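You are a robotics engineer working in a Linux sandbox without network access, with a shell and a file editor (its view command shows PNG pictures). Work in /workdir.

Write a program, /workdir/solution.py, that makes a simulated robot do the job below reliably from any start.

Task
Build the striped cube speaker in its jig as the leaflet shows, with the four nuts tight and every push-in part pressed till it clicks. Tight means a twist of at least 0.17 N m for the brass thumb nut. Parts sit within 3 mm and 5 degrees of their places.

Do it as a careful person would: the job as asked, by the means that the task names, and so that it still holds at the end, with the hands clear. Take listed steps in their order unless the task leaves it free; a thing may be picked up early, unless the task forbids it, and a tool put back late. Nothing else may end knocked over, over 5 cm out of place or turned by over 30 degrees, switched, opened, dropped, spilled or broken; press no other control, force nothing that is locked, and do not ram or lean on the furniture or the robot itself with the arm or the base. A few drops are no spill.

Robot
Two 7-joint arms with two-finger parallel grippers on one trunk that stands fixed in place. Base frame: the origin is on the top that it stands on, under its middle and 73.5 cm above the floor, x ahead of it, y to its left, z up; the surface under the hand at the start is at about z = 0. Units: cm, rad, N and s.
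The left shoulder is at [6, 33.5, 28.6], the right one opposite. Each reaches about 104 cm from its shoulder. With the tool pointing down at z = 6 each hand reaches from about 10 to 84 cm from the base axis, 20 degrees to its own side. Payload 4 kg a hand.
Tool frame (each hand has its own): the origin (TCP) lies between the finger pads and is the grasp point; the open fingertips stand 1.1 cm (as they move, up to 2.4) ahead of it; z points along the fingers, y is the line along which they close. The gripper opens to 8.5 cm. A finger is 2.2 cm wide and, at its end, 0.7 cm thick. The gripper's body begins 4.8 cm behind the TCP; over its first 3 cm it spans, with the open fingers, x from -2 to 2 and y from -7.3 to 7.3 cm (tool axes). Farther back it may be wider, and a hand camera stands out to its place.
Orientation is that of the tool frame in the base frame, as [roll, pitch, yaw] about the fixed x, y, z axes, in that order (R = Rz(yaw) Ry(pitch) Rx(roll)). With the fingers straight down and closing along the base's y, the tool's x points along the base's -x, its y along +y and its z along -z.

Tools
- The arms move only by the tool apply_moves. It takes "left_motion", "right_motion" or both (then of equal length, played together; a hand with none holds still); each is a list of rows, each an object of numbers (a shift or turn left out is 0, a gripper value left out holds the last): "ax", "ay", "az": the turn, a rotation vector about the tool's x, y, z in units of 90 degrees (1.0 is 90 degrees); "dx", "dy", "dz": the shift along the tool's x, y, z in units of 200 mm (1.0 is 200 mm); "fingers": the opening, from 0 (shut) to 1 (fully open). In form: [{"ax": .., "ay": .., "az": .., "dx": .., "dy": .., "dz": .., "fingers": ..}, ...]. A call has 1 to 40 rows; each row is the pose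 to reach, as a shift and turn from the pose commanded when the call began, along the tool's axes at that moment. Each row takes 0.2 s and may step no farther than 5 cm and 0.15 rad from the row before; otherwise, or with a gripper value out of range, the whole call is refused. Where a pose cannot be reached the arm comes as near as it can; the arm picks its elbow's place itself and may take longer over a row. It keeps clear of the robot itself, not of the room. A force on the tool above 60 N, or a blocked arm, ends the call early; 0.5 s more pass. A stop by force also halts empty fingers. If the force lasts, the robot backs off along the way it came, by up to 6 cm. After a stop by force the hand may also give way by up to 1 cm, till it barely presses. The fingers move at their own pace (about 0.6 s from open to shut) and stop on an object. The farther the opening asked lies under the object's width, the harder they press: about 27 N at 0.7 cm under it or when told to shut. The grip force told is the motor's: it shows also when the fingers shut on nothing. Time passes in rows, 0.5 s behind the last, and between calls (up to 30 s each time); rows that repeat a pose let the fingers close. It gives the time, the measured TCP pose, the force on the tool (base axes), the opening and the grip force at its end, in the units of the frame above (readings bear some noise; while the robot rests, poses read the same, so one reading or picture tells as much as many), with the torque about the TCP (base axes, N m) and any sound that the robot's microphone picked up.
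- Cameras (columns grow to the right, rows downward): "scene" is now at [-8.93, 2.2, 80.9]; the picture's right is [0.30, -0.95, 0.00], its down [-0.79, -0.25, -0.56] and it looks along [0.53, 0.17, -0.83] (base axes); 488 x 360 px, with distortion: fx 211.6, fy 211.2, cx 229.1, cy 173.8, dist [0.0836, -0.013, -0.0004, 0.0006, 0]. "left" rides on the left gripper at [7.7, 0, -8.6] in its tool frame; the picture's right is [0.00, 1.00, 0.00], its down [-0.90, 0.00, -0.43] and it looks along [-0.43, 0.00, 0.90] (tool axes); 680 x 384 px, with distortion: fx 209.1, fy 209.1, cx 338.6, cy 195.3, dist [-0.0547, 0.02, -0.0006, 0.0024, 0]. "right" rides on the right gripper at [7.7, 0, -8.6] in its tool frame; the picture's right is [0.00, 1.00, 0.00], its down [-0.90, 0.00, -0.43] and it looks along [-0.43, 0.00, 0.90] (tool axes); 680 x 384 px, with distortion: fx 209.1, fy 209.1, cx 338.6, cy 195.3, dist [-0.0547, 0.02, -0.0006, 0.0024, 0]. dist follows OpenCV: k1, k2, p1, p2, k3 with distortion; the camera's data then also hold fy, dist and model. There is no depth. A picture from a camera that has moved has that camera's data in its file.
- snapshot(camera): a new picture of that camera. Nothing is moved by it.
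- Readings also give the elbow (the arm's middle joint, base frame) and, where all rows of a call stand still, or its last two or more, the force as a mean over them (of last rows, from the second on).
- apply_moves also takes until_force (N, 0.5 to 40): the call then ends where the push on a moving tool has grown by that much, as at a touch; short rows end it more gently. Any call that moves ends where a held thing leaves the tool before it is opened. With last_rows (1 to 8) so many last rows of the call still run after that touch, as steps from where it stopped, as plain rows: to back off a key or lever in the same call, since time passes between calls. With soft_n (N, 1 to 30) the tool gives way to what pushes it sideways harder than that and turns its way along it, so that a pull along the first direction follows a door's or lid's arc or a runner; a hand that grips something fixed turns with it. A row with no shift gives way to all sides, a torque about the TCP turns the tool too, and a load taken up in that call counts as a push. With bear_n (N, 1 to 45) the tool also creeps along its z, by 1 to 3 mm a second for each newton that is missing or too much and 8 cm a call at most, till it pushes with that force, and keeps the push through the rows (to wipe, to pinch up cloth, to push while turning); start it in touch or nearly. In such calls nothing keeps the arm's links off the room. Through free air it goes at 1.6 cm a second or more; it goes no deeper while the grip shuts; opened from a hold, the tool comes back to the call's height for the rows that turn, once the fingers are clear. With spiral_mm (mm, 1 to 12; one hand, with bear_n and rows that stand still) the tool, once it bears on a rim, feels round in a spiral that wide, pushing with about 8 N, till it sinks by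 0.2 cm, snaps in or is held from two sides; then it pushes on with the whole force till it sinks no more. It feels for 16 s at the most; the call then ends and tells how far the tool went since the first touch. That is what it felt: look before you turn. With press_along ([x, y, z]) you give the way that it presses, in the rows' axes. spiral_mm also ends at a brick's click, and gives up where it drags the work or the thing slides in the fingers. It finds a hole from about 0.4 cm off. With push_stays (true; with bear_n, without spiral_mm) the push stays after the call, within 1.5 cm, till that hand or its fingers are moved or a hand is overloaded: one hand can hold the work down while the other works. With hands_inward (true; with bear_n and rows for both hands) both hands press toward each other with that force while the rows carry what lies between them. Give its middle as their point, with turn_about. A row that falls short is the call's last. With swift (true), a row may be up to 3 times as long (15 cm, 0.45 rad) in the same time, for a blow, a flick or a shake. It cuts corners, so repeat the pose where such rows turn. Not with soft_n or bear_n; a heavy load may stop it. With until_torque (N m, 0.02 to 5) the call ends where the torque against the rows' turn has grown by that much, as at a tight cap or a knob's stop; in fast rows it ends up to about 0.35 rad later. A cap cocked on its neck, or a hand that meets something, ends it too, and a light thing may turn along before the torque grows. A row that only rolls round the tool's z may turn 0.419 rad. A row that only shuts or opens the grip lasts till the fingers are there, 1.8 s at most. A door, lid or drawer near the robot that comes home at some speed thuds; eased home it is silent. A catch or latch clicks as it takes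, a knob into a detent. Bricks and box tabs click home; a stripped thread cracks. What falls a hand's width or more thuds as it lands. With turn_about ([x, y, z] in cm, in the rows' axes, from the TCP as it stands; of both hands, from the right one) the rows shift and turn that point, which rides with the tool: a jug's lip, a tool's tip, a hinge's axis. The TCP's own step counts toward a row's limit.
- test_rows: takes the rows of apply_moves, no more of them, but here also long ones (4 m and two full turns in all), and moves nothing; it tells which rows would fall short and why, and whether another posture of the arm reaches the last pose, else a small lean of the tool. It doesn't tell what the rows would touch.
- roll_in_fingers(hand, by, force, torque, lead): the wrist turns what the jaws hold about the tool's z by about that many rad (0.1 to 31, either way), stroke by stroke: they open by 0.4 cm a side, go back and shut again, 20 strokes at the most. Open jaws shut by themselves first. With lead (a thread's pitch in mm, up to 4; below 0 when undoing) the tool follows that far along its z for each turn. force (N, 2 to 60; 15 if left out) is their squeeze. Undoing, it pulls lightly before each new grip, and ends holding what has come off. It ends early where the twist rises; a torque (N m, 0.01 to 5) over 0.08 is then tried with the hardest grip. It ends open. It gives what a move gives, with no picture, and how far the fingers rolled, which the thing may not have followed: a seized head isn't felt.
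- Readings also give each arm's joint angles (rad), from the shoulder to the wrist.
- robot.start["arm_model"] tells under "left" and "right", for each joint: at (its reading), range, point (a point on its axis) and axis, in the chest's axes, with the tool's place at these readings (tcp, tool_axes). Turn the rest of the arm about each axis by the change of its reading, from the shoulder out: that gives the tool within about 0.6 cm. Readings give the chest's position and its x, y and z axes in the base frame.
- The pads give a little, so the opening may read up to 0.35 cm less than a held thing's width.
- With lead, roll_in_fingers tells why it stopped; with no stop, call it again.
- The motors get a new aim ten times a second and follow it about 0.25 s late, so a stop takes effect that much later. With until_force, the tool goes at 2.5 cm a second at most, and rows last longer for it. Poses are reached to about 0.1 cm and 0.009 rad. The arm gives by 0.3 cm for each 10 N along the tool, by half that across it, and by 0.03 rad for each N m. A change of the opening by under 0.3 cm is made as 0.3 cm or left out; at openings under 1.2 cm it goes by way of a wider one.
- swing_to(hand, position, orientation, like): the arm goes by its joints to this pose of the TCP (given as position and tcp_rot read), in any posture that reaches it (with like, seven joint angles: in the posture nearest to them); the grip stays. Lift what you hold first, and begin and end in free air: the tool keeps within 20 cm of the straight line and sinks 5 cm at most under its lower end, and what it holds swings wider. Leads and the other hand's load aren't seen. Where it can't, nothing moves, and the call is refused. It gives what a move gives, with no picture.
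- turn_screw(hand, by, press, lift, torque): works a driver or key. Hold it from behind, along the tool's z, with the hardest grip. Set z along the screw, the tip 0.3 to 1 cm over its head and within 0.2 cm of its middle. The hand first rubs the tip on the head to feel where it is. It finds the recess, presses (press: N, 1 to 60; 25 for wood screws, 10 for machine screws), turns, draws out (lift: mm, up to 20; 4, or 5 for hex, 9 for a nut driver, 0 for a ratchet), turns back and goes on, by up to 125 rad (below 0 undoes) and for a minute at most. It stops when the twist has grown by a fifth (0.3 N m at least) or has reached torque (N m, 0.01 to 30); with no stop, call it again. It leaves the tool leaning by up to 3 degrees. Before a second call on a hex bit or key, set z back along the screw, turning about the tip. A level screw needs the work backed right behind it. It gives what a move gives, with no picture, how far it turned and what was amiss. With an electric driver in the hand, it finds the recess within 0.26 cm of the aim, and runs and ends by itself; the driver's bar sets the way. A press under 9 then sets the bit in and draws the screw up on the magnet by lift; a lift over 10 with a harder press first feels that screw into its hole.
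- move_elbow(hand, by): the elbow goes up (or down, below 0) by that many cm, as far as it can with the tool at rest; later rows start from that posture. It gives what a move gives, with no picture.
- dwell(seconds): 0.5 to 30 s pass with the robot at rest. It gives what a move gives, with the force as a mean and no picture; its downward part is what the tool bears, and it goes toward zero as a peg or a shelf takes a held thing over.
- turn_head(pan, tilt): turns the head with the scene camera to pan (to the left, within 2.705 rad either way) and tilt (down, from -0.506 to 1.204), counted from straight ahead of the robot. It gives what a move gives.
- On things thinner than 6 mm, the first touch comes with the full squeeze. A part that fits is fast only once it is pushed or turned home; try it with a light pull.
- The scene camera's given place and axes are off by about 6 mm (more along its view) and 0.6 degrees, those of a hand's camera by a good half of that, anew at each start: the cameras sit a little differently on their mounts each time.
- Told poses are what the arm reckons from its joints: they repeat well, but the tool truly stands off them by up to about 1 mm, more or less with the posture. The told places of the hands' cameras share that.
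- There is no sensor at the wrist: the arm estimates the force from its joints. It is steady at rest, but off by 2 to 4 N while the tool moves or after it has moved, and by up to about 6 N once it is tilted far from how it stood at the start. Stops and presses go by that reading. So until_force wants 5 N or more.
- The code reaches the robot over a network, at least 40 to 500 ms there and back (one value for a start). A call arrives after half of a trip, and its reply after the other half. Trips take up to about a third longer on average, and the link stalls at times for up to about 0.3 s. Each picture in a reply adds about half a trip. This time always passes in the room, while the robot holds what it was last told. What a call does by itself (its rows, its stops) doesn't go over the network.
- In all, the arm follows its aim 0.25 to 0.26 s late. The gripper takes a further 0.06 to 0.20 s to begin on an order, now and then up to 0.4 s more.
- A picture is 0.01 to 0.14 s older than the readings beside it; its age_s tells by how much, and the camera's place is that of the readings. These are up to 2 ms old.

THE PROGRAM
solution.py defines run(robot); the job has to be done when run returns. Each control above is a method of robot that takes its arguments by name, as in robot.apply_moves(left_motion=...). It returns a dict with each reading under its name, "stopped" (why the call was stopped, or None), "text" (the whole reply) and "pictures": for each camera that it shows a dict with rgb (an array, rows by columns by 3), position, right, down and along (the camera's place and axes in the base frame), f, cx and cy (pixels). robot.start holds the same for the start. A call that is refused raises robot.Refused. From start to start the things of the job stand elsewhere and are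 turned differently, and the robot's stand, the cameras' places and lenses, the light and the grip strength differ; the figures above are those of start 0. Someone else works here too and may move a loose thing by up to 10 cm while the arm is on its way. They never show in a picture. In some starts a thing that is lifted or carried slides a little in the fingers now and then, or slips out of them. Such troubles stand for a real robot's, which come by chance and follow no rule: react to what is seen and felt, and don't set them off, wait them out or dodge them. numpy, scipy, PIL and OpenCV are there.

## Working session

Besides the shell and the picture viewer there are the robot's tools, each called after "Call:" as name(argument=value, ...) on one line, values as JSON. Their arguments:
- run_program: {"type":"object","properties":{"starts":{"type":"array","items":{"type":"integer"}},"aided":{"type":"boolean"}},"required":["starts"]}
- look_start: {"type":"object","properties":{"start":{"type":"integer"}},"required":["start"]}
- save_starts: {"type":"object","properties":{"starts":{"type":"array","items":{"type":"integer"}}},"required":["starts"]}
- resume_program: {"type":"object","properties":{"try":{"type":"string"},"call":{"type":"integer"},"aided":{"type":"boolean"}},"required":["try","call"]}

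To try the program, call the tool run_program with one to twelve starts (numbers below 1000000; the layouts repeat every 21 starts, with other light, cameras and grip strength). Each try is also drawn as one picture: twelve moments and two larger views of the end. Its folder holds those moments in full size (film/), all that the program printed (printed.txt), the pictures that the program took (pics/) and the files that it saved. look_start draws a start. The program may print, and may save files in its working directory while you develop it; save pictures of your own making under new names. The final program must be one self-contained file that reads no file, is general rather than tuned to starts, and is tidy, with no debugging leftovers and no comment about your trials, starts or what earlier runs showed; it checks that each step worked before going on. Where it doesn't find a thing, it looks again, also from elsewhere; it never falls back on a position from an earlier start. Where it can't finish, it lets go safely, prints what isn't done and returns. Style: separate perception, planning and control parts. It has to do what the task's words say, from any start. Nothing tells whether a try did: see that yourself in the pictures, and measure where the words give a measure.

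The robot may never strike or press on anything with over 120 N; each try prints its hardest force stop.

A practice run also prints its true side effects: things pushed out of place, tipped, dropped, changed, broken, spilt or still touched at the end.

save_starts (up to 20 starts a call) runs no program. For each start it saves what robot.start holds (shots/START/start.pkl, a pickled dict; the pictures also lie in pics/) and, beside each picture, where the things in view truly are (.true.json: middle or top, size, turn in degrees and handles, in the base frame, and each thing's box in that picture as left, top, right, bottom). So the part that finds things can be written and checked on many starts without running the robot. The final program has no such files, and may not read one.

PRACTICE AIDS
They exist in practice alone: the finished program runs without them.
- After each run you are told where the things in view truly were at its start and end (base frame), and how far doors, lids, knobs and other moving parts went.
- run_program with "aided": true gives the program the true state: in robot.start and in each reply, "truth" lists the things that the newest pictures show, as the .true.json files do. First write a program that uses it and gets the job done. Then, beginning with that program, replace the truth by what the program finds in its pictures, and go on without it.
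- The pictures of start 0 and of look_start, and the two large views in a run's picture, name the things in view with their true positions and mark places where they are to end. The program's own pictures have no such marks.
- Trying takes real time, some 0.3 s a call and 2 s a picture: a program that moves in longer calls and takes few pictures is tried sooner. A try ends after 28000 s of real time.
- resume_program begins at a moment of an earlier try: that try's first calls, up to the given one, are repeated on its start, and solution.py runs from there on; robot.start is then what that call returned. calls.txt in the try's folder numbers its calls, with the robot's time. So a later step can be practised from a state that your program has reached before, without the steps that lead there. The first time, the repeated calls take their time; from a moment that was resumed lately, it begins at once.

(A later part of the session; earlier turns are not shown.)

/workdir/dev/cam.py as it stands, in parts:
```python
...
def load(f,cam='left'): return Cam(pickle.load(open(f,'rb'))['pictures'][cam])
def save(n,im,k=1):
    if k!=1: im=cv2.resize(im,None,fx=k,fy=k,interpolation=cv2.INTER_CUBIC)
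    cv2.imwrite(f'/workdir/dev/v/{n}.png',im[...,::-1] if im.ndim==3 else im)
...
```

Call:
run_program(starts=[0,1,2,3,4,5,6,7,8,9], aided=true)

```text
start 0: the program ran to its end; ended at 52 s after 23 calls; force stops 0; side effects: none; picture: runs/012_start0/film.png
truly, at the start (base frame, cm): felt damper middle [26.2, 24.1, 2.0], turned -178.0 degrees; birch ring middle [95.4, 29.0, 1.0], turned 178.0 degrees; walnut ring middle [72.5, 30.3, 1.0], turned 172.0 degrees; birch ring middle [77.6, 8.9, 1.0], turned 178.0 degrees; walnut ring middle [95.5, 9.7, 1.0], turned 166.0 degrees; birch driver board middle [37.6, 12.0, 0.8], turned 170.0 degrees; white cone driver middle [61.0, 30.5, 1.8], turned 176.0 degrees; walnut front plate middle [17.6, 13.5, 1.0], turned -171.0 degrees; battery pack middle [45.1, 23.8, 1.1], turned -175.0 degrees; amplifier module middle [38.3, 24.5, 1.1], turned 168.0 degrees; port tube middle [31.0, 23.0, 2.4], turned 175.0 degrees; brass thumb nut middle [45.4, 33.5, 0.7], turned 152.0 degrees; brass thumb nut middle [40.3, 33.7, 0.7], turned -179.0 degrees; brass thumb nut middle [34.0, 33.1, 0.7], turned -164.0 degrees; brass thumb nut middle [30.6, 28.3, 0.7], turned -175.0 degrees; copper dome tweeter middle [20.0, 35.3, 0.9], turned -158.0 degrees
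truly, at the end (base frame, cm): felt damper middle [26.2, 24.1, 2.0], turned -178.0 degrees; birch ring middle [95.4, 29.0, 1.0], turned 178.0 degrees; walnut ring middle [72.5, 30.3, 1.0], turned 172.0 degrees; birch ring middle [77.6, 8.9, 1.0], turned 178.0 degrees; walnut ring middle [95.5, 9.7, 1.0], turned 166.0 degrees; birch driver board middle [37.6, 12.0, 0.8], turned 170.0 degrees; white cone driver middle [61.0, 30.5, 1.8], turned 176.0 degrees; walnut front plate middle [17.6, 13.5, 1.0], turned -171.0 degrees; battery pack middle [45.1, 23.8, 1.1], turned -175.0 degrees; amplifier module middle [38.3, 24.5, 1.1], turned 168.0 degrees; port tube middle [31.0, 23.0, 2.4], turned 175.0 degrees; brass thumb nut middle [45.4, 33.5, 0.7], turned 152.0 degrees; brass thumb nut middle [40.3, 33.7, 0.7], turned -179.0 degrees; brass thumb nut middle [34.0, 33.1, 0.7], turned -164.0 degrees; brass thumb nut middle [30.6, 28.3, 0.7], turned -175.0 degrees; copper dome tweeter middle [20.0, 35.3, 0.9], turned -158.0 degrees
[37.6 -1.8 42. ] [37.54 -1.81 41.97] [0.737, 0.321, -0.063, 1.11, 0.021, 1.71, 2.347] None 2.2
[50 24 22] [49.99 24.16 21.96] [0.243, 0.408, 0.065, 1.632, -0.028, 1.1, -1.742] None 19.4
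[68 22 22] [67.95 21.91 21.92] [0.209, 0.852, 0.093, 0.826, -0.068, 1.468, -1.712] None 22.2
[80 20 22] [79.99 20.01 22.07] [0.136, 0.817, -0.175, 1.028, 0.318, 0.838, -0.387] None 27.2
[62 18 20] [61.98 18.09 19.94] [0.14, 0.738, -0.243, 1.143, 0.171, 1.276, -0.368] None 30.0
[45 26 19] [45.06 26.01 18.96] [-0.34, 0.438, -0.714, 1.833, 0.344, 0.995, 1.054] None 35.0
[42 16 19] [41.97 16.06 19.02] [0.183, 0.37, -0.337, 1.833, 0.143, 0.965, -0.574] None 40.0
[26 20 22] [25.97 19.92 21.91] [0.171, -0.045, -0.384, 2.213, -0.019, 0.967, -0.546] None 42.6
[30 12 22] [30.04 12.   22.01] [0.382, 0.155, -0.375, 2.009, 0.068, 0.988, -2.36] None 47.6
[52 16 19] [52.01 16.14 19.02] [0.251, 0.539, -0.154, 1.527, 0.089, 1.082, -2.775] None 50.9

start 1: the program ran to its end; ended at 45 s after 23 calls; force stops 0; side effects: none; picture: runs/012_start1/film.png
truly, at the start (base frame, cm): felt damper middle [25.5, 23.5, 2.0], turned 161.0 degrees; birch ring middle [92.1, 26.9, 1.0], turned -162.0 degrees; walnut ring middle [76.3, 29.6, 1.0], turned 175.0 degrees; birch ring middle [72.3, 10.8, 1.0], turned 169.0 degrees; walnut ring middle [94.6, 9.7, 1.0], turned 170.0 degrees; birch driver board middle [39.0, 12.6, 0.8], turned -174.0 degrees; white cone driver middle [63.3, 25.7, 1.8], turned 158.0 degrees; walnut front plate middle [17.0, 11.9, 1.0], turned 166.0 degrees; battery pack middle [43.8, 23.7, 1.1], turned 171.0 degrees; amplifier module middle [37.1, 26.0, 1.1], turned 175.0 degrees; port tube middle [31.4, 22.4, 2.4], turned 156.0 degrees; brass thumb nut middle [46.3, 36.0, 0.7], turned -174.0 degrees; brass thumb nut middle [39.3, 31.7, 0.7], turned -149.0 degrees; brass thumb nut middle [32.9, 36.4, 0.7], turned 179.0 degrees; brass thumb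 nut middle [27.8, 29.8, 0.7], turned 158.0 degrees; copper dome tweeter middle [28.6, 34.3, 0.9], turned -179.0 degrees
truly, at the end (base frame, cm): felt damper middle [25.5, 23.5, 2.0], turned 161.0 degrees; birch ring middle [92.1, 26.9, 1.0], turned -162.0 degrees; walnut ring middle [76.3, 29.6, 1.0], turned 175.0 degrees; birch ring middle [72.3, 10.8, 1.0], turned 169.0 degrees; walnut ring middle [94.6, 9.7, 1.0], turned 170.0 degrees; birch driver board middle [39.0, 12.6, 0.8], turned -174.0 degrees; white cone driver middle [63.3, 25.7, 1.8], turned 158.0 degrees; walnut front plate middle [17.0, 11.9, 1.0], turned 166.0 degrees; battery pack middle [43.8, 23.7, 1.1], turned 171.0 degrees; amplifier module middle [37.1, 26.0, 1.1], turned 175.0 degrees; port tube middle [31.4, 22.4, 2.4], turned 156.0 degrees; brass thumb nut middle [46.3, 36.0, 0.7], turned -174.0 degrees; brass thumb nut middle [39.3, 31.7, 0.7], turned -149.0 degrees; brass thumb nut middle [32.9, 36.4, 0.7], turned 179.0 degrees; brass thumb nut middle [27.8, 29.8, 0.7], turned 158.0 degrees; copper dome tweeter middle [28.6, 34.3, 0.9], turned -179.0 degrees
[37.6  1.6 42. ] [37.61  1.68 42.05] [0.843, 0.387, 0.024, 1.009, -0.01, 1.744, 2.32] None 1.8
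[50 24 22] [50.04 24.12 21.99] [0.25, 0.41, 0.075, 1.632, -0.031, 1.1, -1.742] None 16.4
[68 22 22] [67.92 21.99 22.01] [0.211, 0.85, 0.099, 0.829, -0.072, 1.464, -1.707] None 18.8
[80 20 22] [80.02 19.95 21.96] [0.136, 0.819, -0.176, 1.03, 0.316, 0.833, -0.382] None 23.5
[62 18 20] [62.01 17.93 19.98] [0.147, 0.737, -0.237, 1.143, 0.171, 1.274, -0.38] None 25.9
[45 26 19] [45.07 26.08 19.05] [-0.347, 0.438, -0.716, 1.831, 0.337, 0.997, 1.066] None 30.6
[42 16 19] [41.94 15.98 19.02] [0.187, 0.37, -0.333, 1.833, 0.141, 0.965, -0.579] None 35.3
[26 20 22] [26.06 20.   21.96] [0.169, -0.044, -0.38, 2.208, -0.019, 0.972, -0.538] None 37.5
[30 12 22] [29.99 12.01 21.91] [0.387, 0.157, -0.374, 2.009, 0.07, 0.99, -2.368] None 42.2
[52 16 19] [51.99 16.01 19.11] [0.258, 0.536, -0.15, 1.529, 0.093, 1.079, -2.773] None 45.0

start 2: the program ran to its end; ended at 51 s after 23 calls; force stops 0; side effects: none; picture: runs/012_start2/film.png
truly, at the start (base frame, cm): felt damper middle [26.1, 25.2, 2.0], turned 178.0 degrees; birch ring middle [92.1, 26.8, 1.0], turned 176.0 degrees; walnut ring middle [75.6, 28.5, 1.0], turned 152.0 degrees; birch ring middle [74.0, 10.9, 1.0], turned -178.0 degrees; walnut ring middle [95.7, 11.7, 1.0], turned 178.0 degrees; birch driver board middle [38.2, 12.5, 0.8], turned -171.0 degrees; white cone driver middle [61.3, 26.8, 1.8], turned -154.0 degrees; walnut front plate middle [18.3, 12.0, 1.0], turned 175.0 degrees; battery pack middle [45.2, 25.4, 1.1], turned 163.0 degrees; amplifier module middle [36.5, 23.6, 1.1], turned 175.0 degrees; port tube middle [30.3, 23.8, 2.4], turned 174.0 degrees; brass thumb nut middle [47.8, 33.8, 0.7], turned 175.0 degrees; brass thumb nut middle [40.6, 32.7, 0.7], turned 156.0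 degrees; brass thumb nut middle [35.3, 33.2, 0.7], turned 179.0 degrees; brass thumb nut middle [28.1, 32.3, 0.7], turned -177.0 degrees; copper dome tweeter middle [21.6, 25.9, 0.9], turned 164.0 degrees
truly, at the end (base frame, cm): felt damper middle [26.1, 25.2, 2.0], turned 178.0 degrees; birch ring middle [92.1, 26.8, 1.0], turned 176.0 degrees; walnut ring middle [75.6, 28.5, 1.0], turned 152.0 degrees; birch ring middle [74.0, 10.9, 1.0], turned -178.0 degrees; walnut ring middle [95.7, 11.7, 1.0], turned 178.0 degrees; birch driver board middle [38.2, 12.5, 0.8], turned -171.0 degrees; white cone driver middle [61.3, 26.8, 1.8], turned -154.0 degrees; walnut front plate middle [18.3, 12.0, 1.0], turned 175.0 degrees; battery pack middle [45.2, 25.4, 1.1], turned 163.0 degrees; amplifier module middle [36.5, 23.6, 1.1], turned 175.0 degrees; port tube middle [30.3, 23.8, 2.4], turned 174.0 degrees; brass thumb nut middle [47.8, 33.8, 0.7], turned 175.0 degrees; brass thumb nut middle [40.6, 32.7, 0.7], turned 156.0 degrees; brass thumb nut middle [35.3, 33.2, 0.7], turned 179.0 degrees; brass thumb nut middle [28.1, 32.3, 0.7], turned -177.0 degrees; copper dome tweeter middle [21.6, 25.9, 0.9], turned 164.0 degrees
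[37.4  4.6 42. ] [37.34  4.59 41.97] [0.857, 0.447, -0.031, 0.92, 0.014, 1.775, 2.258] None 2.2
[50 24 22] [50.02 24.04 21.99] [0.34, 0.412, 0.197, 1.632, -0.082, 1.105, -1.695] None 18.6
[68 22 22] [68.05 21.93 22.06] [0.248, 0.853, 0.201, 0.826, -0.152, 1.473, -1.674] None 21.4
[80 20 22] [79.94 19.99 21.95] [0.185, 0.806, -0.059, 1.045, 0.197, 0.808, -0.312] None 26.4
[62 18 20] [61.98 17.95 20.04] [0.202, 0.728, -0.12, 1.141, 0.086, 1.274, -0.318] None 29.1
[45 26 19] [45.02 26.   19.11] [-0.246, 0.407, -0.576, 1.829, 0.265, 0.988, 1.126] None 34.1
[42 16 19] [41.94 16.08 18.98] [0.258, 0.358, -0.23, 1.841, 0.089, 0.955, -0.52] None 39.1
[26 20 22] [25.95 19.95 22.06] [0.286, -0.047, -0.281, 2.21, -0.009, 0.976, -0.557] None 41.7
[30 12 22] [30.06 12.01 22.01] [0.466, 0.148, -0.278, 2.011, 0.049, 0.988, -2.34] None 46.7
[52 16 19] [52.02 16.12 18.87] [0.325, 0.534, -0.035, 1.532, 0.016, 1.073, -2.702] None 49.9

start 3: the program ran to its end; ended at 47 s after 23 calls; force stops 0; side effects: none; picture: runs/012_start3/film.png
truly, at the start (base frame, cm): felt damper middle [28.4, 26.8, 2.0], turned -180.0 degrees; birch ring middle [96.6, 26.7, 1.0], turned -164.0 degrees; walnut ring middle [80.5, 30.1, 1.0], turned 170.0 degrees; birch ring middle [79.8, 14.8, 1.0], turned 177.0 degrees; walnut ring middle [100.8, 10.6, 1.0], turned 176.0 degrees; birch driver board middle [43.8, 12.2, 0.8], turned 178.0 degrees; white cone driver middle [68.0, 28.1, 1.8], turned -176.0 degrees; walnut front plate middle [28.3, 10.0, 1.0], turned -161.0 degrees; battery pack middle [47.5, 24.8, 1.1], turned 178.0 degrees; amplifier module middle [42.8, 22.6, 1.1], turned -180.0 degrees; port tube middle [39.1, 26.1, 2.4], turned 167.0 degrees; brass thumb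 nut middle [48.7, 30.8, 0.7], turned -174.0 degrees; brass thumb nut middle [46.5, 36.4, 0.7], turned 175.0 degrees; brass thumb nut middle [41.0, 34.5, 0.7], turned -156.0 degrees; brass thumb nut middle [35.2, 32.7, 0.7], turned -149.0 degrees; copper dome tweeter middle [24.2, 25.4, 0.9], turned -168.0 degrees
truly, at the end (base frame, cm): felt damper middle [28.4, 26.8, 2.0], turned -180.0 degrees; birch ring middle [96.6, 26.7, 1.0], turned -164.0 degrees; walnut ring middle [80.5, 30.1, 1.0], turned 170.0 degrees; birch ring middle [79.8, 14.8, 1.0], turned 177.0 degrees; walnut ring middle [100.8, 10.6, 1.0], turned 176.0 degrees; birch driver board middle [43.8, 12.2, 0.8], turned 178.0 degrees; white cone driver middle [68.0, 28.1, 1.8], turned -176.0 degrees; walnut front plate middle [28.3, 10.0, 1.0], turned -161.0 degrees; battery pack middle [47.5, 24.8, 1.1], turned 178.0 degrees; amplifier module middle [42.8, 22.6, 1.1], turned -180.0 degrees; port tube middle [39.1, 26.1, 2.4], turned 167.0 degrees; brass thumb nut middle [48.7, 30.8, 0.7], turned -174.0 degrees; brass thumb nut middle [46.5, 36.4, 0.7], turned 175.0 degrees; brass thumb nut middle [41.0, 34.5, 0.7], turned -156.0 degrees; brass thumb nut middle [35.2, 32.7, 0.7], turned -149.0 degrees; copper dome tweeter middle [24.2, 25.4, 0.9], turned -168.0 degrees
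[37.5  3.3 42. ] [37.44  3.27 42.02] [0.827, 0.421, -0.047, 0.962, 0.017, 1.759, 2.274] None 2.0
[50 24 22] [50.01 24.04 22.03] [0.243, 0.408, 0.065, 1.634, -0.03, 1.098, -1.74] None 16.8
[68 22 22] [67.97 22.02 21.95] [0.208, 0.852, 0.093, 0.827, -0.07, 1.466, -1.71] None 19.5
[80 20 22] [79.97 19.96 21.98] [0.136, 0.815, -0.175, 1.04, 0.318, 0.824, -0.387] None 24.3
[62 18 20] [62.04 17.98 20.04] [0.147, 0.74, -0.239, 1.134, 0.173, 1.285, -0.372] None 27.0
[45 26 19] [45.   26.   19.09] [-0.344, 0.438, -0.714, 1.829, 0.333, 1.002, 1.061] None 31.8
[42 16 19] [42.01 16.04 18.98] [0.188, 0.368, -0.332, 1.838, 0.143, 0.958, -0.579] None 36.7
[26 20 22] [25.91 19.99 22.04] [0.171, -0.049, -0.379, 2.21, -0.023, 0.976, -0.538] None 39.1
[30 12 22] [30.04 12.   21.93] [0.389, 0.161, -0.372, 2.005, 0.07, 0.993, -2.363] None 44.0
[52 16 19] [52.05 16.11 19.09] [0.248, 0.538, -0.15, 1.531, 0.08, 1.077, -2.759] None 47.0

start 4: the program ran to its end; ended at 45 s after 23 calls; force stops 0; side effects: none; picture: runs/012_start4/film.png
truly, at the start (base frame, cm): felt damper middle [37.6, 34.5, 2.0], turned 160.0 degrees; birch ring middle [91.9, 26.7, 1.0], turned -170.0 degrees; walnut ring middle [75.6, 30.2, 1.0], turned -179.0 degrees; birch ring middle [73.7, 9.6, 1.0], turned -169.0 degrees; walnut ring middle [94.7, 10.5, 1.0], turned 174.0 degrees; birch driver board middle [39.1, 10.3, 0.8], turned -170.0 degrees; white cone driver middle [61.9, 25.0, 1.8], turned 155.0 degrees; walnut front plate middle [22.7, 12.3, 1.0], turned -179.0 degrees; battery pack middle [42.8, 23.2, 1.1], turned 163.0 degrees; amplifier module middle [37.9, 23.2, 1.1], turned 176.0 degrees; port tube middle [33.2, 20.3, 2.4], turned 165.0 degrees; brass thumb nut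 middle [44.4, 34.2, 0.7], turned 172.0 degrees; brass thumb nut middle [41.2, 29.0, 0.7], turned -163.0 degrees; brass thumb nut middle [33.6, 28.7, 0.7], turned -169.0 degrees; brass thumb nut middle [29.3, 36.0, 0.7], turned -162.0 degrees; copper dome tweeter middle [24.6, 36.7, 0.9], turned -177.0 degrees
truly, at the end (base frame, cm): felt damper middle [37.6, 34.5, 2.0], turned 160.0 degrees; birch ring middle [91.9, 26.7, 1.0], turned -170.0 degrees; walnut ring middle [75.6, 30.2, 1.0], turned -179.0 degrees; birch ring middle [73.7, 9.6, 1.0], turned -169.0 degrees; walnut ring middle [94.7, 10.5, 1.0], turned 174.0 degrees; birch driver board middle [39.1, 10.3, 0.8], turned -170.0 degrees; white cone driver middle [61.9, 25.0, 1.8], turned 155.0 degrees; walnut front plate middle [22.7, 12.3, 1.0], turned -179.0 degrees; battery pack middle [42.8, 23.2, 1.1], turned 163.0 degrees; amplifier module middle [37.9, 23.2, 1.1], turned 176.0 degrees; port tube middle [33.2, 20.3, 2.4], turned 165.0 degrees; brass thumb nut middle [44.4, 34.2, 0.7], turned 172.0 degrees; brass thumb nut middle [41.2, 29.0, 0.7], turned -163.0 degrees; brass thumb nut middle [33.6, 28.7, 0.7], turned -169.0 degrees; brass thumb nut middle [29.3, 36.0, 0.7], turned -162.0 degrees; copper dome tweeter middle [24.6, 36.7, 0.9], turned -177.0 degrees
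[37.3  5.  42. ] [37.24  4.96 42.06] [0.874, 0.454, -0.01, 0.906, 0.005, 1.782, 2.258] None 2.0
[50 24 22] [50.01 24.03 21.96] [0.248, 0.412, 0.072, 1.628, -0.033, 1.101, -1.74] None 16.3
[68 22 22] [68.02 21.96 21.96] [0.209, 0.855, 0.096, 0.819, -0.073, 1.473, -1.703] None 18.7
[80 20 22] [79.97 20.01 22.05] [0.141, 0.813, -0.169, 1.037, 0.326, 0.829, -0.4] None 23.4
[62 18 20] [62.05 18.06 20.03] [0.143, 0.74, -0.243, 1.136, 0.173, 1.283, -0.37] None 25.8
[45 26 19] [44.95 26.03 19.06] [-0.354, 0.44, -0.728, 1.833, 0.34, 0.998, 1.061] None 30.4
[42 16 19] [42.06 16.03 18.98] [0.18, 0.372, -0.339, 1.834, 0.143, 0.962, -0.583] None 35.1
[26 20 22] [25.96 20.02 22.05] [0.159, -0.045, -0.386, 2.208, -0.026, 0.977, -0.532] None 37.3
[30 12 22] [29.97 11.95 21.95] [0.387, 0.161, -0.379, 2.005, 0.075, 0.993, -2.365] None 42.0
[52 16 19] [52.   16.12 18.98] [0.25, 0.541, -0.154, 1.529, 0.087, 1.08, -2.77] None 44.8

start 5: the program ran to its end; ended at 47 s after 23 calls; force stops 0; side effects: none; picture: runs/012_start5/film.png
truly, at the start (base frame, cm): felt damper middle [31.9, 23.3, 2.0], turned 140.0 degrees; birch ring middle [94.0, 29.7, 1.0], turned -165.0 degrees; walnut ring middle [76.9, 26.6, 1.0], turned -160.0 degrees; birch ring middle [73.8, 9.1, 1.0], turned -173.0 degrees; walnut ring middle [95.2, 10.7, 1.0], turned -171.0 degrees; birch driver board middle [39.2, 9.9, 0.8], turned 172.0 degrees; white cone driver middle [64.6, 27.7, 1.8], turned 177.0 degrees; walnut front plate middle [18.3, 8.5, 1.0], turned 175.0 degrees; battery pack middle [44.7, 22.2, 1.1], turned -172.0 degrees; amplifier module middle [40.0, 21.2, 1.1], turned 176.0 degrees; port tube middle [41.6, 28.0, 2.4], turned 151.0 degrees; brass thumb nut middle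 [46.0, 28.4, 0.7], turned -179.0 degrees; brass thumb nut middle [47.1, 34.9, 0.7], turned 149.0 degrees; brass thumb nut middle [33.2, 31.5, 0.7], turned 148.0 degrees; brass thumb nut middle [26.9, 30.2, 0.7], turned 170.0 degrees; copper dome tweeter middle [27.3, 18.3, 0.9], turned 162.0 degrees
truly, at the end (base frame, cm): felt damper middle [31.9, 23.3, 2.0], turned 140.0 degrees; birch ring middle [94.0, 29.7, 1.0], turned -165.0 degrees; walnut ring middle [76.9, 26.6, 1.0], turned -160.0 degrees; birch ring middle [73.8, 9.1, 1.0], turned -173.0 degrees; walnut ring middle [95.2, 10.7, 1.0], turned -171.0 degrees; birch driver board middle [39.2, 9.9, 0.8], turned 172.0 degrees; white cone driver middle [64.6, 27.7, 1.8], turned 177.0 degrees; walnut front plate middle [18.3, 8.5, 1.0], turned 175.0 degrees; battery pack middle [44.7, 22.2, 1.1], turned -172.0 degrees; amplifier module middle [40.0, 21.2, 1.1], turned 176.0 degrees; port tube middle [41.6, 28.0, 2.4], turned 151.0 degrees; brass thumb nut middle [46.0, 28.4, 0.7], turned -179.0 degrees; brass thumb nut middle [47.1, 34.9, 0.7], turned 149.0 degrees; brass thumb nut middle [33.2, 31.5, 0.7], turned 148.0 degrees; brass thumb nut middle [26.9, 30.2, 0.7], turned 170.0 degrees; copper dome tweeter middle [27.3, 18.3, 0.9], turned 162.0 degrees
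[37.6 -0.8 42. ] [37.57 -0.87 42.05] [0.756, 0.339, -0.058, 1.082, 0.019, 1.721, 2.335] None 2.0
[50 24 22] [50.02 23.95 21.92] [0.244, 0.414, 0.065, 1.627, -0.028, 1.105, -1.745] None 18.5
[68 22 22] [67.95 22.03 22.02] [0.208, 0.852, 0.091, 0.824, -0.068, 1.47, -1.71] None 20.9
[80 20 22] [80.04 19.97 22.01] [0.145, 0.81, -0.152, 1.045, 0.295, 0.812, -0.374] None 25.6
[62 18 20] [61.99 17.96 20.09] [0.138, 0.745, -0.253, 1.126, 0.178, 1.295, -0.374] None 28.0
[45 26 19] [45.04 25.98 19.  ] [-0.351, 0.445, -0.726, 1.827, 0.34, 1.004, 1.051] None 32.6
[42 16 19] [41.87 16.02 18.99] [0.183, 0.368, -0.344, 1.841, 0.152, 0.958, -0.588] None 37.3
[26 20 22] [26.03 19.9  21.98] [0.164, -0.04, -0.391, 2.206, -0.019, 0.974, -0.548] None 39.5
[30 12 22] [29.96 12.   21.98] [0.382, 0.155, -0.379, 2.011, 0.07, 0.986, -2.368] None 44.1
[52 16 19] [52.07 15.99 19.01] [0.253, 0.541, -0.15, 1.527, 0.084, 1.08, -2.761] None 47.0

start 6: the program ran to its end; ended at 52 s after 23 calls; force stops 0; side effects: none; picture: runs/012_start6/film.png
truly, at the start (base frame, cm): felt damper middle [27.1, 25.3, 2.0], turned 176.0 degrees; birch ring middle [91.3, 30.7, 1.0], turned -176.0 degrees; walnut ring middle [75.5, 29.4, 1.0], turned 170.0 degrees; birch ring middle [73.7, 12.0, 1.0], turned -172.0 degrees; walnut ring middle [90.7, 11.4, 1.0], turned 176.0 degrees; birch driver board middle [40.6, 11.0, 0.8], turned 165.0 degrees; white cone driver middle [62.6, 24.9, 1.8], turned 152.0 degrees; walnut front plate middle [23.0, 12.4, 1.0], turned 168.0 degrees; battery pack middle [44.0, 25.1, 1.1], turned 171.0 degrees; amplifier module middle [39.7, 25.7, 1.1], turned -171.0 degrees; port tube middle [35.4, 24.5, 2.4], turned 172.0 degrees; brass thumb nut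 middle [44.5, 33.5, 0.7], turned 178.0 degrees; brass thumb nut middle [38.2, 34.9, 0.7], turned -179.0 degrees; brass thumb nut middle [33.2, 29.2, 0.7], turned -156.0 degrees; brass thumb nut middle [27.5, 29.7, 0.7], turned -173.0 degrees; copper dome tweeter middle [21.4, 22.5, 0.9], turned -179.0 degrees
truly, at the end (base frame, cm): felt damper middle [27.1, 25.3, 2.0], turned 176.0 degrees; birch ring middle [91.3, 30.7, 1.0], turned -176.0 degrees; walnut ring middle [75.5, 29.4, 1.0], turned 170.0 degrees; birch ring middle [73.7, 12.0, 1.0], turned -172.0 degrees; walnut ring middle [90.7, 11.4, 1.0], turned 176.0 degrees; birch driver board middle [40.6, 11.0, 0.8], turned 165.0 degrees; white cone driver middle [62.6, 24.9, 1.8], turned 152.0 degrees; walnut front plate middle [23.0, 12.4, 1.0], turned 168.0 degrees; battery pack middle [44.0, 25.1, 1.1], turned 171.0 degrees; amplifier module middle [39.7, 25.7, 1.1], turned -171.0 degrees; port tube middle [35.4, 24.5, 2.4], turned 172.0 degrees; brass thumb nut middle [44.5, 33.5, 0.7], turned 178.0 degrees; brass thumb nut middle [38.2, 34.9, 0.7], turned -179.0 degrees; brass thumb nut middle [33.2, 29.2, 0.7], turned -156.0 degrees; brass thumb nut middle [27.5, 29.7, 0.7], turned -173.0 degrees; copper dome tweeter middle [21.4, 22.5, 0.9], turned -179.0 degrees
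[37.4  4.6 42. ] [37.4   4.55 41.99] [0.855, 0.447, -0.033, 0.92, 0.016, 1.775, 2.258] None 2.3
[50 24 22] [50.11 24.08 21.96] [0.244, 0.412, 0.066, 1.627, -0.03, 1.103, -1.742] None 17.7
[68 22 22] [67.94 22.01 21.95] [0.208, 0.85, 0.093, 0.831, -0.07, 1.464, -1.712] None 20.8
[80 20 22] [79.97 19.99 22.06] [0.133, 0.813, -0.18, 1.04, 0.323, 0.824, -0.387] None 26.1
[62 18 20] [62.03 17.96 20.03] [0.14, 0.747, -0.246, 1.124, 0.171, 1.295, -0.368] None 29.1
[45 26 19] [45.   25.97 18.93] [-0.342, 0.433, -0.716, 1.841, 0.342, 0.984, 1.045] None 34.3
[42 16 19] [41.92 15.97 19.01] [0.183, 0.37, -0.339, 1.836, 0.143, 0.962, -0.578] None 39.5
[26 20 22] [26.03 19.97 22.06] [0.168, -0.045, -0.382, 2.206, -0.021, 0.977, -0.541] None 42.4
[30 12 22] [30.   11.96 22.02] [0.386, 0.159, -0.375, 2.004, 0.07, 0.995, -2.365] None 47.6
[52 16 19] [52.   16.02 18.9 ] [0.274, 0.543, -0.122, 1.525, 0.07, 1.084, -2.752] None 51.0

start 7: the program ran to its end; ended at 53 s after 23 calls; force stops 0; side effects: none; picture: runs/012_start7/film.png
truly, at the start (base frame, cm): felt damper middle [29.9, 26.9, 2.0], turned 172.0 degrees; birch ring middle [91.9, 27.7, 1.0], turned -166.0 degrees; walnut ring middle [74.2, 26.5, 1.0], turned 178.0 degrees; birch ring middle [73.8, 10.8, 1.0], turned -175.0 degrees; walnut ring middle [93.5, 10.9, 1.0], turned 180.0 degrees; birch driver board middle [40.1, 10.9, 0.8], turned -177.0 degrees; white cone driver middle [63.4, 24.1, 1.8], turned 174.0 degrees; walnut front plate middle [20.8, 10.7, 1.0], turned -171.0 degrees; battery pack middle [42.6, 21.2, 1.1], turned -177.0 degrees; amplifier module middle [38.6, 22.5, 1.1], turned -174.0 degrees; port tube middle [34.1, 28.1, 2.4], turned 176.0 degrees; brass thumb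 nut middle [45.0, 30.2, 0.7], turned -179.0 degrees; brass thumb nut middle [48.4, 36.3, 0.7], turned 174.0 degrees; brass thumb nut middle [32.9, 32.3, 0.7], turned 158.0 degrees; brass thumb nut middle [26.8, 34.9, 0.7], turned -167.0 degrees; copper dome tweeter middle [18.9, 26.3, 0.9], turned 164.0 degrees
truly, at the end (base frame, cm): felt damper middle [29.9, 26.9, 2.0], turned 172.0 degrees; birch ring middle [91.9, 27.7, 1.0], turned -166.0 degrees; walnut ring middle [74.2, 26.5, 1.0], turned 178.0 degrees; birch ring middle [73.8, 10.8, 1.0], turned -175.0 degrees; walnut ring middle [93.5, 10.9, 1.0], turned 180.0 degrees; birch driver board middle [40.1, 10.9, 0.8], turned -177.0 degrees; white cone driver middle [63.4, 24.1, 1.8], turned 174.0 degrees; walnut front plate middle [20.8, 10.7, 1.0], turned -171.0 degrees; battery pack middle [42.6, 21.2, 1.1], turned -177.0 degrees; amplifier module middle [38.6, 22.5, 1.1], turned -174.0 degrees; port tube middle [34.1, 28.1, 2.4], turned 176.0 degrees; brass thumb nut middle [45.0, 30.2, 0.7], turned -179.0 degrees; brass thumb nut middle [48.4, 36.3, 0.7], turned 174.0 degrees; brass thumb nut middle [32.9, 32.3, 0.7], turned 158.0 degrees; brass thumb nut middle [26.8, 34.9, 0.7], turned -167.0 degrees; copper dome tweeter middle [18.9, 26.3, 0.9], turned 164.0 degrees
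[37.6  1.  42. ] [37.61  0.97 42.01] [0.81, 0.375, -0.016, 1.03, 0.005, 1.737, 2.318] None 1.9
[50 24 22] [50.04 24.   21.94] [0.246, 0.415, 0.07, 1.625, -0.033, 1.107, -1.733] None 17.8
[68 22 22] [67.95 22.13 22.06] [0.209, 0.846, 0.099, 0.834, -0.072, 1.461, -1.709] None 20.9
[80 20 22] [80.09 19.99 21.98] [0.138, 0.819, -0.173, 1.026, 0.314, 0.834, -0.38] None 26.3
[62 18 20] [61.96 17.92 19.96] [0.147, 0.738, -0.236, 1.138, 0.166, 1.279, -0.377] None 29.4
[45 26 19] [45.03 26.01 19.01] [-0.342, 0.438, -0.714, 1.831, 0.337, 0.998, 1.065] None 34.7
[42 16 19] [42.   16.03 19.01] [0.192, 0.368, -0.332, 1.836, 0.147, 0.96, -0.586] None 40.1
[26 20 22] [26.01 19.96 22.02] [0.175, -0.044, -0.377, 2.206, -0.019, 0.976, -0.541] None 43.0
[30 12 22] [30.01 12.02 22.04] [0.389, 0.154, -0.367, 2.009, 0.065, 0.99, -2.36] None 48.4
[52 16 19] [52.04 16.04 18.9 ] [0.255, 0.546, -0.15, 1.522, 0.087, 1.087, -2.765] None 52.0

start 8: the program ran to its end; ended at 55 s after 23 calls; force stops 0; side effects: none; picture: runs/012_start8/film.png
truly, at the start (base frame, cm): felt damper middle [26.4, 28.1, 2.0], turned 168.0 degrees; birch ring middle [92.7, 25.3, 1.0], turned -172.0 degrees; walnut ring middle [73.0, 26.5, 1.0], turned 159.0 degrees; birch ring middle [74.8, 9.3, 1.0], turned 179.0 degrees; walnut ring middle [95.8, 9.7, 1.0], turned 168.0 degrees; birch driver board middle [40.0, 12.0, 0.8], turned 173.0 degrees; white cone driver middle [60.8, 30.2, 1.8], turned -180.0 degrees; walnut front plate middle [19.1, 12.6, 1.0], turned -160.0 degrees; battery pack middle [43.7, 22.9, 1.1], turned -174.0 degrees; amplifier module middle [38.0, 26.5, 1.1], turned 179.0 degrees; port tube middle [31.0, 24.2, 2.4], turned 167.0 degrees; brass thumb nut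 middle [45.2, 29.3, 0.7], turned 149.0 degrees; brass thumb nut middle [46.4, 34.1, 0.7], turned -180.0 degrees; brass thumb nut middle [39.9, 32.7, 0.7], turned 172.0 degrees; brass thumb nut middle [33.3, 32.1, 0.7], turned -157.0 degrees; copper dome tweeter middle [20.8, 26.7, 0.9], turned 141.0 degrees
truly, at the end (base frame, cm): felt damper middle [26.4, 28.1, 2.0], turned 168.0 degrees; birch ring middle [92.7, 25.3, 1.0], turned -172.0 degrees; walnut ring middle [73.0, 26.5, 1.0], turned 159.0 degrees; birch ring middle [74.8, 9.3, 1.0], turned 179.0 degrees; walnut ring middle [95.8, 9.7, 1.0], turned 168.0 degrees; birch driver board middle [40.0, 12.0, 0.8], turned 173.0 degrees; white cone driver middle [60.8, 30.2, 1.8], turned -180.0 degrees; walnut front plate middle [19.1, 12.6, 1.0], turned -160.0 degrees; battery pack middle [43.7, 22.9, 1.1], turned -174.0 degrees; amplifier module middle [38.0, 26.5, 1.1], turned 179.0 degrees; port tube middle [31.0, 24.2, 2.4], turned 167.0 degrees; brass thumb nut middle [45.2, 29.3, 0.7], turned 149.0 degrees; brass thumb nut middle [46.4, 34.1, 0.7], turned -180.0 degrees; brass thumb nut middle [39.9, 32.7, 0.7], turned 172.0 degrees; brass thumb nut middle [33.3, 32.1, 0.7], turned -157.0 degrees; copper dome tweeter middle [20.8, 26.7, 0.9], turned 141.0 degrees
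[37.4  4.6 42. ] [37.32  4.59 41.93] [0.897, 0.443, 0.045, 0.925, -0.019, 1.773, 2.281] None 1.9
[50 24 22] [49.99 23.97 21.99] [0.241, 0.412, 0.061, 1.625, -0.028, 1.107, -1.738] None 18.0
[68 22 22] [68.03 22.03 22.03] [0.206, 0.855, 0.091, 0.819, -0.068, 1.473, -1.712] None 21.3
[80 20 22] [80.01 20.01 22.06] [0.131, 0.813, -0.182, 1.042, 0.325, 0.82, -0.386] None 26.8
[62 18 20] [61.99 17.95 19.97] [0.141, 0.742, -0.244, 1.136, 0.171, 1.283, -0.379] None 30.1
[45 26 19] [45.06 26.   19.07] [-0.342, 0.44, -0.719, 1.829, 0.344, 1.002, 1.056] None 35.5
[42 16 19] [41.97 16.03 18.99] [0.187, 0.37, -0.337, 1.836, 0.148, 0.963, -0.585] None 41.2
[26 20 22] [26.02 19.99 22.02] [0.168, -0.044, -0.382, 2.206, -0.021, 0.976, -0.543] None 44.3
[30 12 22] [29.86 11.95 21.97] [0.382, 0.155, -0.377, 2.011, 0.065, 0.99, -2.358] None 49.5
[52 16 19] [52.05 16.   19.11] [0.255, 0.539, -0.155, 1.527, 0.096, 1.08, -2.775] None 53.2

start 9: the program ran to its end; ended at 45 s after 23 calls; force stops 0; side effects: none; picture: runs/012_start9/film.png
truly, at the start (base frame, cm): felt damper middle [27.4, 23.6, 2.0], turned -179.0 degrees; birch ring middle [94.6, 26.7, 1.0], turned -178.0 degrees; walnut ring middle [79.4, 26.1, 1.0], turned 173.0 degrees; birch ring middle [76.3, 9.2, 1.0], turned 177.0 degrees; walnut ring middle [96.0, 10.5, 1.0], turned 177.0 degrees; birch driver board middle [41.7, 11.2, 0.8], turned 171.0 degrees; white cone driver middle [60.8, 31.9, 1.8], turned 163.0 degrees; walnut front plate middle [26.8, 13.8, 1.0], turned 178.0 degrees; battery pack middle [43.2, 22.9, 1.1], turned 162.0 degrees; amplifier module middle [38.0, 28.3, 1.1], turned -168.0 degrees; port tube middle [34.7, 23.0, 2.4], turned 161.0 degrees; brass thumb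 nut middle [45.1, 35.6, 0.7], turned 153.0 degrees; brass thumb nut middle [44.8, 29.9, 0.7], turned 161.0 degrees; brass thumb nut middle [33.4, 27.5, 0.7], turned 174.0 degrees; brass thumb nut middle [28.7, 28.8, 0.7], turned -180.0 degrees; copper dome tweeter middle [21.0, 27.0, 0.9], turned 149.0 degrees
truly, at the end (base frame, cm): felt damper middle [27.4, 23.6, 2.0], turned -179.0 degrees; birch ring middle [94.6, 26.7, 1.0], turned -178.0 degrees; walnut ring middle [79.4, 26.1, 1.0], turned 173.0 degrees; birch ring middle [76.3, 9.2, 1.0], turned 177.0 degrees; walnut ring middle [96.0, 10.5, 1.0], turned 177.0 degrees; birch driver board middle [41.7, 11.2, 0.8], turned 171.0 degrees; white cone driver middle [60.8, 31.9, 1.8], turned 163.0 degrees; walnut front plate middle [26.8, 13.8, 1.0], turned 178.0 degrees; battery pack middle [43.2, 22.9, 1.1], turned 162.0 degrees; amplifier module middle [38.0, 28.3, 1.1], turned -168.0 degrees; port tube middle [34.7, 23.0, 2.4], turned 161.0 degrees; brass thumb nut middle [45.1, 35.6, 0.7], turned 153.0 degrees; brass thumb nut middle [44.8, 29.9, 0.7], turned 161.0 degrees; brass thumb nut middle [33.4, 27.5, 0.7], turned 174.0 degrees; brass thumb nut middle [28.7, 28.8, 0.7], turned -180.0 degrees; copper dome tweeter middle [21.0, 27.0, 0.9], turned 149.0 degrees
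[37.5 -2.9 42. ] [37.54 -2.91 41.98] [0.672, 0.304, -0.136, 1.136, 0.044, 1.702, 2.346] None 2.0
[50 24 22] [49.98 24.03 21.86] [0.267, 0.415, 0.093, 1.627, -0.037, 1.107, -1.735] None 16.8
[68 22 22] [67.99 22.03 22.03] [0.202, 0.853, 0.084, 0.82, -0.065, 1.471, -1.71] None 19.3
[80 20 22] [80.   19.94 22.02] [0.15, 0.815, -0.152, 1.033, 0.302, 0.829, -0.382] None 23.9
[62 18 20] [62.   18.1  19.94] [0.134, 0.74, -0.253, 1.14, 0.176, 1.279, -0.365] None 26.4
[45 26 19] [45.   25.95 19.04] [-0.346, 0.436, -0.721, 1.834, 0.339, 0.995, 1.049] None 30.8
[42 16 19] [42.   15.97 18.98] [0.185, 0.372, -0.339, 1.834, 0.147, 0.963, -0.581] None 35.3
[26 20 22] [25.96 20.01 21.97] [0.164, -0.044, -0.386, 2.21, -0.021, 0.974, -0.543] None 37.5
[30 12 22] [29.98 12.03 22.01] [0.38, 0.157, -0.379, 2.007, 0.066, 0.993, -2.36] None 42.2
[52 16 19] [52.   15.98 19.03] [0.255, 0.538, -0.154, 1.532, 0.093, 1.075, -2.772] None 45.0
```

```bash
cd /workdir; sed -i 's/^        print(np.round(p,1).*$//' dev/sv.py; cp dev/sv.py solution.py; cd dev; python3 - <<'EOF'
from cam import *
S=pickle.load(open('../runs/012_start5/sv.pkl','rb'))
ims=[s['pic']['rgb'] for s in S[:10]]
save('a',np.vstack([np.hstack(ims[i:i+2]) for i in range(0,10,2)]))
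EOF
```

```text
(no output)
```

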